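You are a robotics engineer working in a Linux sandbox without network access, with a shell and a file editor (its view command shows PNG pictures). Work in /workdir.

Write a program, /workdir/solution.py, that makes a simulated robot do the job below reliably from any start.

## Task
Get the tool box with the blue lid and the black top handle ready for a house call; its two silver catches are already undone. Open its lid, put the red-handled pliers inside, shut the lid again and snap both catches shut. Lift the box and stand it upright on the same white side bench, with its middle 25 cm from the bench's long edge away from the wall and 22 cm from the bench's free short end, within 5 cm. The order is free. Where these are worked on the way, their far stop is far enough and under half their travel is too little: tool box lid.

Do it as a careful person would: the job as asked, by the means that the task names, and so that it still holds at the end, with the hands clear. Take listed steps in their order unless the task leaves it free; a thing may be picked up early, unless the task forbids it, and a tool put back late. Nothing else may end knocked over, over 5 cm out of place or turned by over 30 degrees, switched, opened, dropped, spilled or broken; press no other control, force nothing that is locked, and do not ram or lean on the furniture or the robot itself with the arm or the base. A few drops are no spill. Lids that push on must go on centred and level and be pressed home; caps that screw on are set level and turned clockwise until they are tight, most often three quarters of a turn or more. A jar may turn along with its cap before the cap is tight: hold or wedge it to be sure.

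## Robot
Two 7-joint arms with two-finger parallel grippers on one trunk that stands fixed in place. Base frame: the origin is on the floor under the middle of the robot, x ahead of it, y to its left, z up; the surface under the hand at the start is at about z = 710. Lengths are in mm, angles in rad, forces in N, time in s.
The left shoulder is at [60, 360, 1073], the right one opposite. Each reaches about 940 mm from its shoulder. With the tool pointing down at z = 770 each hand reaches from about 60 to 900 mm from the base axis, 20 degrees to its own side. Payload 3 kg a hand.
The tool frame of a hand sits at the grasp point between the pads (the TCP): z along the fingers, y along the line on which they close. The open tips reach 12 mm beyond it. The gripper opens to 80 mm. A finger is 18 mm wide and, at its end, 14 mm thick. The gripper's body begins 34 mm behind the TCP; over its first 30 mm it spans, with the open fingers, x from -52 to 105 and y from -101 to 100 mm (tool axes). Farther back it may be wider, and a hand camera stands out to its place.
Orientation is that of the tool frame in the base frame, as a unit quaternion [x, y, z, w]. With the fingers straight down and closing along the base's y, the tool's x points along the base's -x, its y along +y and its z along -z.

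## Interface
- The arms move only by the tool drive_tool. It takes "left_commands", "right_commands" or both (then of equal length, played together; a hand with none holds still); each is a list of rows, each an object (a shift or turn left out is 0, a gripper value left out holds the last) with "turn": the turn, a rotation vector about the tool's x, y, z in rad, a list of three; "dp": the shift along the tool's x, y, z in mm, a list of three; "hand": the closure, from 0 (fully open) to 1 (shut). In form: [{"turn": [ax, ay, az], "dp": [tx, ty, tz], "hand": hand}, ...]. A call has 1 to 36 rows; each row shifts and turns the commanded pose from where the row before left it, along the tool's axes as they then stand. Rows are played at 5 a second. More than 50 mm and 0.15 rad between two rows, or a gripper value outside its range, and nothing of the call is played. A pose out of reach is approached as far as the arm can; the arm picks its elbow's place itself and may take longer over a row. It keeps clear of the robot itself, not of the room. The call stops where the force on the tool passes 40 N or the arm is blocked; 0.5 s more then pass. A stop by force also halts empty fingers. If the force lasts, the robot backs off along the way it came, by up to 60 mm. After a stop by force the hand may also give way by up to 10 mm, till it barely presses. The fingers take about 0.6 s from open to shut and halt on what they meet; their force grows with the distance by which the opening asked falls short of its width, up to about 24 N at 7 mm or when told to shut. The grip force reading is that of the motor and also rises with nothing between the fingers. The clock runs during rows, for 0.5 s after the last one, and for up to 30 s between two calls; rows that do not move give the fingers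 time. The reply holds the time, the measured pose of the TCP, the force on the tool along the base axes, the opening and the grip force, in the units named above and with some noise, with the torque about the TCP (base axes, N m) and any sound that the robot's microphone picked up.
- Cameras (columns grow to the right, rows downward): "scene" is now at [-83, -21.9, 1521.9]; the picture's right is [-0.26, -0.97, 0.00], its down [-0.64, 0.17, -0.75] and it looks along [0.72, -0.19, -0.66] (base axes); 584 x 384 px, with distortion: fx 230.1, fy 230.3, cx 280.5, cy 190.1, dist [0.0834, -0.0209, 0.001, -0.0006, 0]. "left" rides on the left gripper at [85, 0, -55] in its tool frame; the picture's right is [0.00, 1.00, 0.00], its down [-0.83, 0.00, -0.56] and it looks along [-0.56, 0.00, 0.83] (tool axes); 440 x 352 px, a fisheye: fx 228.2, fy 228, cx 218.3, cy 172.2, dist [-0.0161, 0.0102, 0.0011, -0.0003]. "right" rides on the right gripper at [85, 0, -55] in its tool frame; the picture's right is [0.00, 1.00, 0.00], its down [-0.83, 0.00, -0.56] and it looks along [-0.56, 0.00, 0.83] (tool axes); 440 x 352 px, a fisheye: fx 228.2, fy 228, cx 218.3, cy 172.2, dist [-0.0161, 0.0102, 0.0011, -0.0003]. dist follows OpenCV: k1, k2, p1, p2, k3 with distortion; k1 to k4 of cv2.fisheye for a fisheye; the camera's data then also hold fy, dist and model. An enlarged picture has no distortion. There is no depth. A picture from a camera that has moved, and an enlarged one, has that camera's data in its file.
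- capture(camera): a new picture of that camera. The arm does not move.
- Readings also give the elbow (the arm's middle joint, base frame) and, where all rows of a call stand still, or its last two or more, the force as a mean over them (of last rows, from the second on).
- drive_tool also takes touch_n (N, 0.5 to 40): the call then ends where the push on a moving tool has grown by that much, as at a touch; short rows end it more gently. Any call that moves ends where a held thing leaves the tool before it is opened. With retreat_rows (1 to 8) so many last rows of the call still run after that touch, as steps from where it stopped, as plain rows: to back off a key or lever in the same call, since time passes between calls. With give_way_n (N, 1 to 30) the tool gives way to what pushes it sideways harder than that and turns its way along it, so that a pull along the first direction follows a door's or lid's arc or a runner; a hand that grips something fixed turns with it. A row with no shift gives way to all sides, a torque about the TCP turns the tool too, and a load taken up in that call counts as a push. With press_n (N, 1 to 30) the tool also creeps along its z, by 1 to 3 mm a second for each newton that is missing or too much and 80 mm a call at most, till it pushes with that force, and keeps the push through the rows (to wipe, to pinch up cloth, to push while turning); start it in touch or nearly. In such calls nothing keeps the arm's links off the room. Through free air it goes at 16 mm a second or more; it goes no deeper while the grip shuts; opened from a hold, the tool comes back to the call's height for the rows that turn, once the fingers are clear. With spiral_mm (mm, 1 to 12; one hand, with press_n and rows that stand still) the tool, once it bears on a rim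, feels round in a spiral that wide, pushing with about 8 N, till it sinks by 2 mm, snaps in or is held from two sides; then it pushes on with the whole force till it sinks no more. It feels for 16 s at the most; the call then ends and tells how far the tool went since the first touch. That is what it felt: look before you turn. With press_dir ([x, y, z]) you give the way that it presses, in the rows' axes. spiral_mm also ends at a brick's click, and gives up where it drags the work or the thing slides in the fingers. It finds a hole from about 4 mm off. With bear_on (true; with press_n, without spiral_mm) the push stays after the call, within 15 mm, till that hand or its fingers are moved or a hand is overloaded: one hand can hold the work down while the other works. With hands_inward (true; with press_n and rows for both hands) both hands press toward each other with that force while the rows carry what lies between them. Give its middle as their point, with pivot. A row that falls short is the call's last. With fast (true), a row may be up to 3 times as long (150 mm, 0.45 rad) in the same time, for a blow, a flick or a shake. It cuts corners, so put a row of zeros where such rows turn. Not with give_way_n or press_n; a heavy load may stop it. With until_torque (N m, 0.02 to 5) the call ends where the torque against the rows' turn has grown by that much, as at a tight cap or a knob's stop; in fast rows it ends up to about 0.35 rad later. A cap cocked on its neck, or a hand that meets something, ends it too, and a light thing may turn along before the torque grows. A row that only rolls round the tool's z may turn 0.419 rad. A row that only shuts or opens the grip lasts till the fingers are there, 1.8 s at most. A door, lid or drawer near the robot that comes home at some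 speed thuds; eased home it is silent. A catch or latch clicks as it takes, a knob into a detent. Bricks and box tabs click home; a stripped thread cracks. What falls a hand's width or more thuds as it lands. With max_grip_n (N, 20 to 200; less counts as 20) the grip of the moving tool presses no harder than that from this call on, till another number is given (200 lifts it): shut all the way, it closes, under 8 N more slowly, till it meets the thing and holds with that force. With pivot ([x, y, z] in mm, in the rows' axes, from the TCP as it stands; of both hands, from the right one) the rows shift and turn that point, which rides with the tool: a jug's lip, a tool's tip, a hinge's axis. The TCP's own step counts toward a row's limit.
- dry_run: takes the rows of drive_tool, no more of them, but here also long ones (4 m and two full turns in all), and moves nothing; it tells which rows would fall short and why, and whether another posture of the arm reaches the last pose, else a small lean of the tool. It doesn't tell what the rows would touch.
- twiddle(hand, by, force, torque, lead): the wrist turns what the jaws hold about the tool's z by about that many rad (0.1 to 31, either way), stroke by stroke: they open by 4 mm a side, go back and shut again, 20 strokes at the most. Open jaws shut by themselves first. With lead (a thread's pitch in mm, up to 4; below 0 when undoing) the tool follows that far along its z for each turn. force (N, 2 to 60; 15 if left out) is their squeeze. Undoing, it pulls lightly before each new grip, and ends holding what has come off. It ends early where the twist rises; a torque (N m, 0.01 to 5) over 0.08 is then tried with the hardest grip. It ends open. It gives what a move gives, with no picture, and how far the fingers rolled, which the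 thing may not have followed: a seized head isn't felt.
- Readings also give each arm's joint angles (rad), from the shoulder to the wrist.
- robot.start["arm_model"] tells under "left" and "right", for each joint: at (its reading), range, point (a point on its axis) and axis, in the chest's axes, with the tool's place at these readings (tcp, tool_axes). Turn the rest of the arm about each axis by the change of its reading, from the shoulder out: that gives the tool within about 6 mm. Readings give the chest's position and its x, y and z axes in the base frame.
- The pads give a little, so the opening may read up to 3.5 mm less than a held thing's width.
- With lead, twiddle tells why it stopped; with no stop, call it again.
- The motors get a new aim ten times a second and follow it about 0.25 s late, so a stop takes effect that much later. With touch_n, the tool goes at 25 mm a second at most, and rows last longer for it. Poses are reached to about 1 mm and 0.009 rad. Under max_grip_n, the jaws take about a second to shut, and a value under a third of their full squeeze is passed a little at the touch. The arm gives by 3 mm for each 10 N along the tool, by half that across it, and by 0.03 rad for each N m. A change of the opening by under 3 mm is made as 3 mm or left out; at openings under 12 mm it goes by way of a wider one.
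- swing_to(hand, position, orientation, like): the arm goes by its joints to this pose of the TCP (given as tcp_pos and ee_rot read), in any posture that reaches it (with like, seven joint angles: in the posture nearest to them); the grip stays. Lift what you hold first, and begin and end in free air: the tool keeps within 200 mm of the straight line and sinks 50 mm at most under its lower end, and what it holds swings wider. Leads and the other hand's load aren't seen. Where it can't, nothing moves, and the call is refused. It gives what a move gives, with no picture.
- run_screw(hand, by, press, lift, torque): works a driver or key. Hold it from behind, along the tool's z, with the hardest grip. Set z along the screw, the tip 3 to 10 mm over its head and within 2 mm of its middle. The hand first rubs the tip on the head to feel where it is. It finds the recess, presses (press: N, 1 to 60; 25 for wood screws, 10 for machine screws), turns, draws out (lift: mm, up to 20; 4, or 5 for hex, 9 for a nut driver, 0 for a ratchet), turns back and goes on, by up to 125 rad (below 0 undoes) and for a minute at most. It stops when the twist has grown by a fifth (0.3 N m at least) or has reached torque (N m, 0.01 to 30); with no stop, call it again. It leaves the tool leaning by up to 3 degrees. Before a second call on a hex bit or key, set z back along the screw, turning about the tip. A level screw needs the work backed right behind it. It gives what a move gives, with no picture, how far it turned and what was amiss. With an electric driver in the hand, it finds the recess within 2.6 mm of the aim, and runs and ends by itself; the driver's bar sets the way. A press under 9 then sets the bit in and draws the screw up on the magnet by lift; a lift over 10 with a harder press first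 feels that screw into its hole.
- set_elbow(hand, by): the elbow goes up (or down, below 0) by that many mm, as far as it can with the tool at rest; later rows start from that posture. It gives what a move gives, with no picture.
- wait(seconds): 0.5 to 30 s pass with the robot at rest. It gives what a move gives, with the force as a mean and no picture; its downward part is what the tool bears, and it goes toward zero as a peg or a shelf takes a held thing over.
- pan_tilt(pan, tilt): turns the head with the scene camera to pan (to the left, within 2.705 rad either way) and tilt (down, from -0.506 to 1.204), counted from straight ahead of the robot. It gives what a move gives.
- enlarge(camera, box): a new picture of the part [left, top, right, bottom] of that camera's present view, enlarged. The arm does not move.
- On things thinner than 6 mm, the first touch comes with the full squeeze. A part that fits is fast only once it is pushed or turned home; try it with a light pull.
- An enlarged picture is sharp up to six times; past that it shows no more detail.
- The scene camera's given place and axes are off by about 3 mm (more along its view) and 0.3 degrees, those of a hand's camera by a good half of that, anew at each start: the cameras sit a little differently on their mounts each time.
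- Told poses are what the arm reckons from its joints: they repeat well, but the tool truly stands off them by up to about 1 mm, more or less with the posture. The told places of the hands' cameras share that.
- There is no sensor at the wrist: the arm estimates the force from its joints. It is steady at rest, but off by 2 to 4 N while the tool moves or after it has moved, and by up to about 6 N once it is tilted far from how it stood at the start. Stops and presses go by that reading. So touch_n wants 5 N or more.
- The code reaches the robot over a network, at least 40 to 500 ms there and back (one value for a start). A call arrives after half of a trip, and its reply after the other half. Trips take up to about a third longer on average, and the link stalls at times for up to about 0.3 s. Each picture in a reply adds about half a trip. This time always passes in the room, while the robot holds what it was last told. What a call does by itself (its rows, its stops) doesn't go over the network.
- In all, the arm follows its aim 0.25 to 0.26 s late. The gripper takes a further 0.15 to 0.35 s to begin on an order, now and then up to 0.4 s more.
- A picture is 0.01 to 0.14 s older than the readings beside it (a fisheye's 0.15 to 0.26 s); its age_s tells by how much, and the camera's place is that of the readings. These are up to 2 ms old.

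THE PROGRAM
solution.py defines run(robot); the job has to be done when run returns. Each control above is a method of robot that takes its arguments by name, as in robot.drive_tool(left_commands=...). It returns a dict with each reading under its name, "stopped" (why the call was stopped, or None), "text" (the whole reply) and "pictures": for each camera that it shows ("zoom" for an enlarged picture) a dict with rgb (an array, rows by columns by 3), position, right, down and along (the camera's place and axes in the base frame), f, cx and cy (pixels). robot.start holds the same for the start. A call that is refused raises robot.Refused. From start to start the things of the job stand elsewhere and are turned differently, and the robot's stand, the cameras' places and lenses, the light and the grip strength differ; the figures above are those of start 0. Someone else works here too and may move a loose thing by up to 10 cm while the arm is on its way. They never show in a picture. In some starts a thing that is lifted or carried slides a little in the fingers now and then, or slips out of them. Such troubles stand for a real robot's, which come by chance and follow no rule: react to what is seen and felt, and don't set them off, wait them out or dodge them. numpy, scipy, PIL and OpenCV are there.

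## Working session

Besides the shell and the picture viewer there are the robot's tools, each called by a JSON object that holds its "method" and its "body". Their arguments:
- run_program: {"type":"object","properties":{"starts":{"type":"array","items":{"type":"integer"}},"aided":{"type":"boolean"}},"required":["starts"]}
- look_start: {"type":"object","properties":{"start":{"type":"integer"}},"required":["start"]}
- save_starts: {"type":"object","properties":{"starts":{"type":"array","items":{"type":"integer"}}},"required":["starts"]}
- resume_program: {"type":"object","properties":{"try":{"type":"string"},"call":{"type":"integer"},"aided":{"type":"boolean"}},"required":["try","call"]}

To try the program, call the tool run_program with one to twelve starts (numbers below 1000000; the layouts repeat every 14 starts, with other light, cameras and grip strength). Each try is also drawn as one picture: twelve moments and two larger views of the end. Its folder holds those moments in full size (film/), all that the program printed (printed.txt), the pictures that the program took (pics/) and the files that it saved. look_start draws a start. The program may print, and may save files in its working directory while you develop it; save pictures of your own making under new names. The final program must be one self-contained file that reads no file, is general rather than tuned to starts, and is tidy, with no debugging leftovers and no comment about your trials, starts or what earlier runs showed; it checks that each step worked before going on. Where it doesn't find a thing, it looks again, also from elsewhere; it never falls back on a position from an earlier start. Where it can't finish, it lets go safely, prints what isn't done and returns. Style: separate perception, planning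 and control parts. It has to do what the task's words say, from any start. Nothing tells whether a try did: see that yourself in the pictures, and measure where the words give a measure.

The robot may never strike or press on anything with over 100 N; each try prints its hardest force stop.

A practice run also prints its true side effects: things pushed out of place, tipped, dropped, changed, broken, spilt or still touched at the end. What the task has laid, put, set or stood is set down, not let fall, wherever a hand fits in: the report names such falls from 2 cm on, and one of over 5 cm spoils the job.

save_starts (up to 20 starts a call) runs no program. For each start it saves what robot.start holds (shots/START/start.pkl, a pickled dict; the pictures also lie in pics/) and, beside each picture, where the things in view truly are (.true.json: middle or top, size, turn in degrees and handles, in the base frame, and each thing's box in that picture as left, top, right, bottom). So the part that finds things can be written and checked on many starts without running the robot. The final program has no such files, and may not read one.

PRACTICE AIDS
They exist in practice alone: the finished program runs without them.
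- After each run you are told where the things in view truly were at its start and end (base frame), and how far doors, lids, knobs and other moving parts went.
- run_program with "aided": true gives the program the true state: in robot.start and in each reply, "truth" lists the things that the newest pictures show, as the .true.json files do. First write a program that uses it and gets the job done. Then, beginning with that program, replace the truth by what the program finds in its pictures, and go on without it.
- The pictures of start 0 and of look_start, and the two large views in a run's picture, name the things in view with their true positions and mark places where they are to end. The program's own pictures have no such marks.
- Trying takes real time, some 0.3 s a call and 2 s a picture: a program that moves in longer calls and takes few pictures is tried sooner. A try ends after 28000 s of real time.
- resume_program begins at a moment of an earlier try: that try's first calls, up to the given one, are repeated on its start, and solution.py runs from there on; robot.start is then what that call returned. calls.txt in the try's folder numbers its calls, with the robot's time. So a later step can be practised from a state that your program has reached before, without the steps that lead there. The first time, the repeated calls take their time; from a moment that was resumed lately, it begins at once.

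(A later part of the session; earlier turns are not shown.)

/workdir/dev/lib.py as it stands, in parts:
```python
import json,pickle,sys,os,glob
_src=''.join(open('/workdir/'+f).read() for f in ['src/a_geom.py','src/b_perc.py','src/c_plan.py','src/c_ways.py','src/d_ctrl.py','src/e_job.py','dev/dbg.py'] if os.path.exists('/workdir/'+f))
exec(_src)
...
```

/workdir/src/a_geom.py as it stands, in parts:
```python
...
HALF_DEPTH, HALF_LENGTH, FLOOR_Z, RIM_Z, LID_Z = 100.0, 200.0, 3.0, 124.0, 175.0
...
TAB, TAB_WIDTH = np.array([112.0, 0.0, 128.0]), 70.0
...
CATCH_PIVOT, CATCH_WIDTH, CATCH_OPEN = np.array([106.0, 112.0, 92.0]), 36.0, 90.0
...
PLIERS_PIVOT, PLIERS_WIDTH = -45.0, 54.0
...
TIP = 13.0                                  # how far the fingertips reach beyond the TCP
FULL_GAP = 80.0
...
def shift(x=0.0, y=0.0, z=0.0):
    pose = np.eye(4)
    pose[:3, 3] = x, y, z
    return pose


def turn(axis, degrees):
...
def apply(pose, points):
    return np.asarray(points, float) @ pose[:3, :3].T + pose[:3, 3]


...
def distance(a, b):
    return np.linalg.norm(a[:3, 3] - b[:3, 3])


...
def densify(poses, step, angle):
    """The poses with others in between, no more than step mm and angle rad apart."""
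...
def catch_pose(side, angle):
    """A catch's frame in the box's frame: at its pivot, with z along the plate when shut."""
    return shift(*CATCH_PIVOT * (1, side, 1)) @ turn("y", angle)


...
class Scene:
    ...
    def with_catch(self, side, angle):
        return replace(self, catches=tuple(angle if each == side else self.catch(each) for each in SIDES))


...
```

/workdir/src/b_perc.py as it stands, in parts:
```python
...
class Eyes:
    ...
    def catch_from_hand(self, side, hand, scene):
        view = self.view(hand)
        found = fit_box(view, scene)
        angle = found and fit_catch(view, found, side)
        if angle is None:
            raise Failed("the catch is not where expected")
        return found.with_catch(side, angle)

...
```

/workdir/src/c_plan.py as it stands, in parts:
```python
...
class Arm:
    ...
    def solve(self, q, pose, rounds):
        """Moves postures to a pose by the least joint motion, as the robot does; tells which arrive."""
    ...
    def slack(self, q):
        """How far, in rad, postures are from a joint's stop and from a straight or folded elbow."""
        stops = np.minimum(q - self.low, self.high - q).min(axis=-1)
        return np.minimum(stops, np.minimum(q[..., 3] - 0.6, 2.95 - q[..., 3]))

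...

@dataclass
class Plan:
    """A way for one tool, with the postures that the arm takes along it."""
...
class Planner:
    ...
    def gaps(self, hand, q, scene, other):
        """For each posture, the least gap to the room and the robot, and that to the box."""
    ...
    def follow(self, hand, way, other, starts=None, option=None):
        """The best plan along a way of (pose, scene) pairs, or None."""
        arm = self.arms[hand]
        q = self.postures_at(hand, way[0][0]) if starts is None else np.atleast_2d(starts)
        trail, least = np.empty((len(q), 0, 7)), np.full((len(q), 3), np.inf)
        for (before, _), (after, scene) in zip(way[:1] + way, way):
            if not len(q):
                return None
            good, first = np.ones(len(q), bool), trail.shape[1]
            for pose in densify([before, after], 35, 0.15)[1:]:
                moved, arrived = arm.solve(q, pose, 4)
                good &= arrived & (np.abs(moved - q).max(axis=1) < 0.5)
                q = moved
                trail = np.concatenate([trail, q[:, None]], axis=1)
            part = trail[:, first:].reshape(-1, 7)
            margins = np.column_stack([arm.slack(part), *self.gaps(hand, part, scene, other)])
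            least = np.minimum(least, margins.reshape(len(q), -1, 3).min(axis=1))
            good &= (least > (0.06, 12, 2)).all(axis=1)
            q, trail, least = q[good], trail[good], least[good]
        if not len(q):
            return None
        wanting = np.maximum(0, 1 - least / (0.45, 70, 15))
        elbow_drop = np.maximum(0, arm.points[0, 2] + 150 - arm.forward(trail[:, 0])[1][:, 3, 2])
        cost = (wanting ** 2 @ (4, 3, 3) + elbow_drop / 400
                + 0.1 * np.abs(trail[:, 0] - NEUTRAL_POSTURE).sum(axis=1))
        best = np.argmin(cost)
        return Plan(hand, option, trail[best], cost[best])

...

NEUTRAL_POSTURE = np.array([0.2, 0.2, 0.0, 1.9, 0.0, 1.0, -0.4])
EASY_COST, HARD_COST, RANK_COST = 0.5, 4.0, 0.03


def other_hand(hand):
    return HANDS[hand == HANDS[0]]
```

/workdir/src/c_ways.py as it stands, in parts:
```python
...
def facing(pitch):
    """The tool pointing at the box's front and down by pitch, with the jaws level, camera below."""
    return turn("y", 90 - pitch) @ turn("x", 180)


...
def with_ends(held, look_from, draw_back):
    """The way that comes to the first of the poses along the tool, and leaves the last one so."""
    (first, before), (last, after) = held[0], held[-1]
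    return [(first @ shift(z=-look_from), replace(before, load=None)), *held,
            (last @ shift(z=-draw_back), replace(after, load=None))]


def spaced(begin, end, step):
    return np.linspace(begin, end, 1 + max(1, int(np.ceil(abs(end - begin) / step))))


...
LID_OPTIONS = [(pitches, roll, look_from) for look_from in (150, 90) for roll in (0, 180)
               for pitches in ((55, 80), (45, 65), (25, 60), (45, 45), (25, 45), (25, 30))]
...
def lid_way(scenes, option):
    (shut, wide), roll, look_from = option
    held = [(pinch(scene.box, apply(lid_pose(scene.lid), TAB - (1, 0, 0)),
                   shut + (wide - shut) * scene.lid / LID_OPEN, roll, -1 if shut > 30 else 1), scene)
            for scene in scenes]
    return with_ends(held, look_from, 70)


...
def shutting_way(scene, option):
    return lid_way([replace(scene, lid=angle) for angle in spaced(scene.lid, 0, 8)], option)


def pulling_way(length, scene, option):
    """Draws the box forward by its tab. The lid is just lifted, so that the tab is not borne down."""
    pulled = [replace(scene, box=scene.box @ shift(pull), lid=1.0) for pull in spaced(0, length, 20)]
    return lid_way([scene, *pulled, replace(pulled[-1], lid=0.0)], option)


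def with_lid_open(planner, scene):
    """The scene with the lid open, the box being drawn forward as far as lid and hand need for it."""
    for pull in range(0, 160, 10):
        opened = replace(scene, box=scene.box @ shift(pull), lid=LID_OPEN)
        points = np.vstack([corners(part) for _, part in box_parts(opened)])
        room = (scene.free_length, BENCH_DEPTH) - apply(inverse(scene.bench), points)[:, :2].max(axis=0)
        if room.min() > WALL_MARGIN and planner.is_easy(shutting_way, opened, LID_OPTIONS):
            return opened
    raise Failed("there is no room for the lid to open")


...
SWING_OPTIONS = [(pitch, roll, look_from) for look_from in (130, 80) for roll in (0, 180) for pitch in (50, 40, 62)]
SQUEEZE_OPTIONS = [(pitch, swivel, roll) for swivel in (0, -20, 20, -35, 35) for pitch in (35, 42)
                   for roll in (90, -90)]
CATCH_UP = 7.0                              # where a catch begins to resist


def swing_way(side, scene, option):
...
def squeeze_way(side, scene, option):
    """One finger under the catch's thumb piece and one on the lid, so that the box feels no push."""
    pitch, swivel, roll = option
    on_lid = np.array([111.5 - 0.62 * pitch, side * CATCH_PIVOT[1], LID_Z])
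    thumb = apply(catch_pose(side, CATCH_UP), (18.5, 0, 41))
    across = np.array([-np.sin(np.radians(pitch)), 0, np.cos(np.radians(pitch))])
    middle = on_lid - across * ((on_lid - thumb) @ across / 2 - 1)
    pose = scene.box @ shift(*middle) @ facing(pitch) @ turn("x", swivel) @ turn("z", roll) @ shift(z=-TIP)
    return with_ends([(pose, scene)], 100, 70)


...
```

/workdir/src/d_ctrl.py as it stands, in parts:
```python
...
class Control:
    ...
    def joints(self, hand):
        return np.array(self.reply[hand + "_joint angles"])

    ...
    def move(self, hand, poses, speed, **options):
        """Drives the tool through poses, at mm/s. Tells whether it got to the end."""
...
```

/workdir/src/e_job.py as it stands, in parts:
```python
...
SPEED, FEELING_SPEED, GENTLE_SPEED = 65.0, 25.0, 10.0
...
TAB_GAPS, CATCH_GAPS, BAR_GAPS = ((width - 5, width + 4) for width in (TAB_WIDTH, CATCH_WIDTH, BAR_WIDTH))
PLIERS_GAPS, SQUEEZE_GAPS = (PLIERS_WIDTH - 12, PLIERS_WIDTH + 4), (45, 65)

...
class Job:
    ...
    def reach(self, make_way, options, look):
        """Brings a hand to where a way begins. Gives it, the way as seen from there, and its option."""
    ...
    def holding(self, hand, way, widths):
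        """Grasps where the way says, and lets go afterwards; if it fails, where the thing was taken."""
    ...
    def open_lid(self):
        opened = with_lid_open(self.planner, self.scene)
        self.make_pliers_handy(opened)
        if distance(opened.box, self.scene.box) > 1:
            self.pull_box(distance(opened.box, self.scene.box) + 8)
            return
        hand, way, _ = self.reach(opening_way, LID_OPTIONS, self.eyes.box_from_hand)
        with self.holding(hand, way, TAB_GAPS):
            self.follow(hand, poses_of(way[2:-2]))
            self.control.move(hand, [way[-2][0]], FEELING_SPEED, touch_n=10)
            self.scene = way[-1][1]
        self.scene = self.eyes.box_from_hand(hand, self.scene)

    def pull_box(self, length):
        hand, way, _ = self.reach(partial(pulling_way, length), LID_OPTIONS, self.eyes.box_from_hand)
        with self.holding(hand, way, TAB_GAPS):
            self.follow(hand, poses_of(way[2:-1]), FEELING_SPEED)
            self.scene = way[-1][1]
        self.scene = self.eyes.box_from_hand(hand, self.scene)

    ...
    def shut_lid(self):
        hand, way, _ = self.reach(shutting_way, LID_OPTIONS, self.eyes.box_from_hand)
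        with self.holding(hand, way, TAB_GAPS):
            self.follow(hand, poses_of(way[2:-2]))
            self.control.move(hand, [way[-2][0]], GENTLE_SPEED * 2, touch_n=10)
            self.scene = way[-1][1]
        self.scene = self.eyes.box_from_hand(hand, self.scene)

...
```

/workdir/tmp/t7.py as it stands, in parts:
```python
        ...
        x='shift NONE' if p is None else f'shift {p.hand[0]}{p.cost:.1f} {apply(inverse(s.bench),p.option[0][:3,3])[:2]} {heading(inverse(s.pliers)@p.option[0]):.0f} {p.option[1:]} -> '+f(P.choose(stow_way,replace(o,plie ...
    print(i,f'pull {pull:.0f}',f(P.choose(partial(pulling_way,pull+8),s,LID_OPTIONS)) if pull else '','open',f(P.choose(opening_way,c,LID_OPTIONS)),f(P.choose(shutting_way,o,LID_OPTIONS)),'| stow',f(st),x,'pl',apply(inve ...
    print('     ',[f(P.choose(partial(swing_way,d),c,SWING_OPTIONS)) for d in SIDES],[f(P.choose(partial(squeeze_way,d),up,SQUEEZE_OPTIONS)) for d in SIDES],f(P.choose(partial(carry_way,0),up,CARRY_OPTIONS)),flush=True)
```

```bash
cd /workdir; python3 - <<'E'
p='src/c_plan.py'; s=open(p).read()
old=s[s.index("        trail, least = np.empty"):s.index("        elbow_drop")]
new='''        trail, least = np.empty((len(q), 0, 7)), np.full((len(q), 4), np.inf)
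        for (before, _), (after, scene) in zip(way[:1] + way, way):
            if not len(q):
                return None
            first, calm = trail.shape[1], np.inf
            for pose in densify([before, after], 35, 0.15)[1:]:
                moved, arrived = arm.solve(q, pose, 4)
                calm = np.minimum(calm, arrived * (JOINT_LEAP - np.abs(moved - q).max(axis=1)))
                q = moved
                trail = np.concatenate([trail, q[:, None]], axis=1)
            part = trail[:, first:].reshape(-1, 7)
            margins = np.column_stack([arm.slack(part), *self.gaps(hand, part, scene, other)])
            least = np.minimum(least, np.column_stack([margins.reshape(len(q), -1, 3).min(axis=1), calm]))
            good = (least > LEAST_MARGINS).all(axis=1)
            q, trail, least = q[good], trail[good], least[good]
        if not len(q):
            return None
        wanting = np.maximum(0, 1 - least / AMPLE_MARGINS)
'''
s=s.replace(old,new).replace("wanting ** 2 @ (4, 3, 3)","wanting ** 2 @ (4, 3, 3, 4)")
old=s[s.index("NEUTRAL_POSTURE = "):s.index("def other_hand")]
s=s.replace(old,'')
s=s.replace('''@dataclass
class Plan:''','''NEUTRAL_POSTURE = np.array([0.2, 0.2, 0.0, 1.9, 0.0, 1.0, -0.4])
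JOINT_LEAP = 0.7                            # rad in one short step of the tool: the wrist is singular
# Margins to the joints' stops, to the room, to the box and to a leap of the joints.
LEAST_MARGINS, AMPLE_MARGINS = (0.06, 12, 2, 0), (0.45, 70, 15, 0.45)
EASY_COST, HARD_COST, RANK_COST = 0.5, 4.0, 0.03


@dataclass
class Plan:''')
open(p,'w').write(s)

p='src/c_ways.py'; s=open(p).read()
s=s.replace("TAB - (1, 0, 0))","TAB - (1, 0, 1.5))")
s=s.replace('''    return lid_way([replace(scene, lid=angle) for angle in spaced(scene.lid, 0, 8)], option)''','''    return lid_way([replace(scene, lid=angle) for angle in (*spaced(scene.lid, 4, 8), 0.0)], option)''')
old=s[s.index("def pulling_way"):s.index("def with_lid_open")]
new='''PULL_OPTIONS = [(pitch, swivel, roll) for pitch in (3, 12) for swivel in (0, -20, 20) for roll in (90, -90)]


def pulling_way(length, scene, option):
    """Draws the box forward with its tab held by the faces, a little high so as not to bear down on it."""
    pitch, swivel, roll = option
    grip = (shift(HALF_DEPTH + 2 + abs(swivel) / 7 + pitch / 5, 0, TAB[2] + 2) @ facing(pitch) @ turn("x", swivel)
            @ turn("z", roll) @ shift(z=-TIP))
    boxes = [scene.box @ shift(pull) for pull in spaced(0, length, 30)]
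    return with_ends([(box @ grip, replace(scene, box=box)) for box in boxes], 90, 70)


'''
s=s.replace(old,new)
old=s[s.index("    on_lid = np.array([111.5"):s.index("    middle = on_lid")]
new='''    sine, cosine = np.sin(np.radians(pitch)), np.cos(np.radians(pitch))
    thumb = apply(catch_pose(side, CATCH_UP), (18.5, 0, 41))
    rise = LID_Z - thumb[2]
    on_lid = thumb + (-(THUMB_DEPTH + rise * sine) / cosine, 0, rise)
    across = np.array([-sine, 0, cosine])
'''
s=s.replace(old,new)
s=s.replace("for pitch in (35, 42)","for pitch in (33, 26)")
s=s.replace('''CATCH_UP = 7.0                              # where a catch begins to resist
''','''CATCH_UP = 7.0                              # where a catch begins to resist
THUMB_DEPTH = 9.0                           # how far the finger reaches under its thumb piece
''')
open(p,'w').write(s)

p='src/b_perc.py'; s=open(p).read()
s=s.replace("        return found.with_catch(side, angle)","        return found.with_catch(side, CATCH_OPEN if angle > 75 else angle)     # it drops to its stop from there")
s=s.replace("     # it drops to its stop from there","")
open(p,'w').write(s)

p='src/e_job.py'; s=open(p).read()
s=s.replace('''        hand, way, _ = self.reach(partial(pulling_way, length), LID_OPTIONS, self.eyes.box_from_hand)
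        with self.holding(hand, way, TAB_GAPS):''','''        hand, way, _ = self.reach(partial(pulling_way, length), PULL_OPTIONS, self.eyes.box_from_hand)
        with self.holding(hand, way, TAB_FACE_GAPS):''')
s=s.replace("PLIERS_GAPS, SQUEEZE_GAPS = (PLIERS_WIDTH - 12, PLIERS_WIDTH + 4), (45, 65)","PLIERS_GAPS, TAB_FACE_GAPS, ANY_GAP = (PLIERS_WIDTH - 12, PLIERS_WIDTH + 4), (4, 14), (-1, FULL_GAP)")
s=s.replace("SQUEEZE_GAPS","ANY_GAP")
s=s.replace("self.control.move(hand, [way[-2][0]], GENTLE_SPEED * 2, touch_n=10)","self.control.move(hand, [way[-2][0]], GENTLE_SPEED, touch_n=10)")
s=s.replace("self.pull_box(distance(opened.box, self.scene.box) + 8)","self.pull_box(distance(opened.box, self.scene.box) + 6)")
open(p,'w').write(s)
p='tmp/t7.py'; s=open(p).read()
s=s.replace("pull+8),s,LID_OPTIONS)","pull+6),s,PULL_OPTIONS)")
open(p,'w').write(s)
E
(python3 tmp/t7.py 0 1 2 3 4 5 6 > tmp/a.txt 2>&1 &  python3 tmp/t7.py 7 8 9 10 11 12 13 > tmp/b.txt 2>&1; wait); cat tmp/a.txt tmp/b.txt
```

```text
0 pull 0  open l1.0((45,65),0,150) l0.3((45,65),0,150) | stow NONE shift r0.3 [290. 100.] -0 (0, 24.0, 180) -> r2.4(0,180,'early') pl [329.3 149.9] 16s
      ['l0.5(50,0,130)', 'r0.7(40,180,80)'] ['l0.4(33,0,-90)', 'r0.6(33,0,-90)'] l0.2(True,0,90)
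1 pull 110 r0.7(12,-20,90) open l1.0((25,30),180,150) l0.8((25,30),180,150) | stow l1.6(-35,180,'none')  pl [ 77.1 322.2] 10s
      ['r0.4(62,0,130)', 'r0.4(50,0,130)'] ['l0.4(33,0,90)', 'r0.3(33,0,90)'] l0.3(True,12,90)
2 pull 0  open l0.7((55,80),180,150) l0.5((45,65),180,150) | stow l1.5(0,180,'none')  pl [174.9  67.7] 8s
      ['r0.3(62,0,130)', 'r0.5(50,0,130)'] ['l0.4(33,0,90)', 'r0.4(33,0,90)'] l0.1(True,0,90)
3 pull 70 l0.8(12,20,-90) open r0.8((45,45),180,150) r0.7((25,30),180,150) | stow l1.7(0,0,'none')  pl [ 72.3 109.1] 10s
      ['l0.4(50,0,130)', 'l0.5(62,0,130)'] ['l0.4(33,0,-90)', 'r0.4(33,0,90)'] r0.2(True,0,-90)
4 pull 0  open l0.5((45,45),180,150) l0.6((45,45),180,150) | stow l1.7(0,0,'none')  pl [149.4 284.2] 9s
      ['r0.4(62,0,130)', 'r0.3(62,0,130)'] ['l0.4(33,0,90)', 'l0.4(33,0,90)'] l0.2(True,0,90)
5 pull 0  open l1.0((55,80),0,90) l0.2((45,65),0,150) | stow r3.3(70,0,'early')  pl [363.2 197.5] 8s
      ['l0.5(50,0,130)', 'l1.3(62,0,80)'] ['l0.4(33,0,-90)', 'r0.9(33,-35,90)'] l0.2(True,0,90)
6 pull 20 l0.8(12,20,-90) open r0.8((45,45),180,150) r0.7((25,30),180,150) | stow l1.9(0,0,'none')  pl [161.2  68.2] 11s
      ['l0.4(50,0,130)', 'l0.5(62,0,130)'] ['l0.4(33,0,-90)', 'r0.5(33,0,90)'] r0.4(True,0,-90)
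7 pull 0  open l0.7((45,45),0,150) l0.5((45,45),0,150) | stow NONE shift r0.4 [110. 100.] -45 (0, 0, 180) -> r1.8(35,0,'none') pl [ 63.8 170.1] 12s
      ['l0.5(50,0,130)', 'l0.5(62,0,130)'] ['l0.4(33,0,-90)', 'r0.5(33,0,90)'] l0.3(True,0,90)
8 pull 40 r0.7(12,-20,90) open l0.9((25,30),180,150) l1.0((25,30),180,150) | stow NONE shift l0.3 [110. 260.] 0 (0, 38, 180) -> l1.6(-35,180,'none') pl [ 77.2 396.9] 13s
      ['r0.5(50,0,130)', 'r0.3(50,0,130)'] ['l0.3(33,0,90)', 'r0.4(33,0,90)'] l0.3(True,12,90)
9 pull 0  open l0.5((45,45),0,150) l0.3((45,45),0,150) | stow r1.8(70,0,'none')  pl [228.   99.9] 8s
      ['l0.5(50,0,130)', 'l0.5(62,0,130)'] ['l0.3(33,0,-90)', 'l0.4(33,0,-90)'] l0.3(True,0,90)
10 pull 10 r0.7(12,-20,90) open l1.1((25,30),180,150) l1.2((25,30),180,150) | stow l1.7(-35,0,'none')  pl [ 66.1 148.9] 11s
      ['r0.5(50,0,130)', 'r0.3(50,0,130)'] ['l0.3(33,0,90)', 'r0.4(33,0,90)'] l0.3(True,12,90)
11 pull 90 l0.8(12,0,90) open l1.0((25,30),180,150) l1.2((25,30),180,150) | stow NONE shift l0.2 [200. 260.] -0 (0, 24.0, 180) -> l1.7(-35,0,'none') pl [198.6 415.5] 14s
      ['r0.5(50,0,130)', 'r0.3(50,0,130)'] ['l0.3(33,0,90)', 'r0.4(33,0,90)'] l0.3(True,12,90)
12 pull 70 l0.8(12,20,-90) open l1.4((45,45),0,150) l1.6((45,45),0,150) | stow l1.7(0,0,'none')  pl [ 75.5 111.1] 12s
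      ['l0.5(50,0,130)', 'l0.5(62,0,130)'] ['l0.4(33,0,-90)', 'r0.4(33,0,90)'] l0.4(True,0,90)
13 pull 0  open l0.7((45,45),180,150) l0.7((45,45),180,150) | stow l1.7(0,180,'none')  pl [227.4 119.4] 10s
      ['r0.5(50,0,130)', 'r0.4(50,0,130)'] ['l0.4(33,0,90)', 'r0.3(33,0,90)'] l0.2(True,0,90)
```

```bash
cd /workdir && cat mk.sh && wc -l src/* dev/hook.py dev/dbg.py && ./mk.sh && wc -l solution.py
```

```text
#!/bin/bash
cd /workdir
cat src/a_geom.py src/b_perc.py src/c_plan.py src/c_ways.py src/d_ctrl.py src/e_job.py > solution.py
if [ "$1" != final ]; then cat dev/dbg.py dev/hook.py "$@" >> solution.py; fi
python3 -c "import ast;ast.parse(open('solution.py').read())"
  172 src/a_geom.py
  551 src/b_perc.py
  254 src/c_plan.py
  206 src/c_ways.py
   83 src/d_ctrl.py
  228 src/e_job.py
   58 dev/hook.py
   45 dev/dbg.py
 1597 total
1597 solution.py
```

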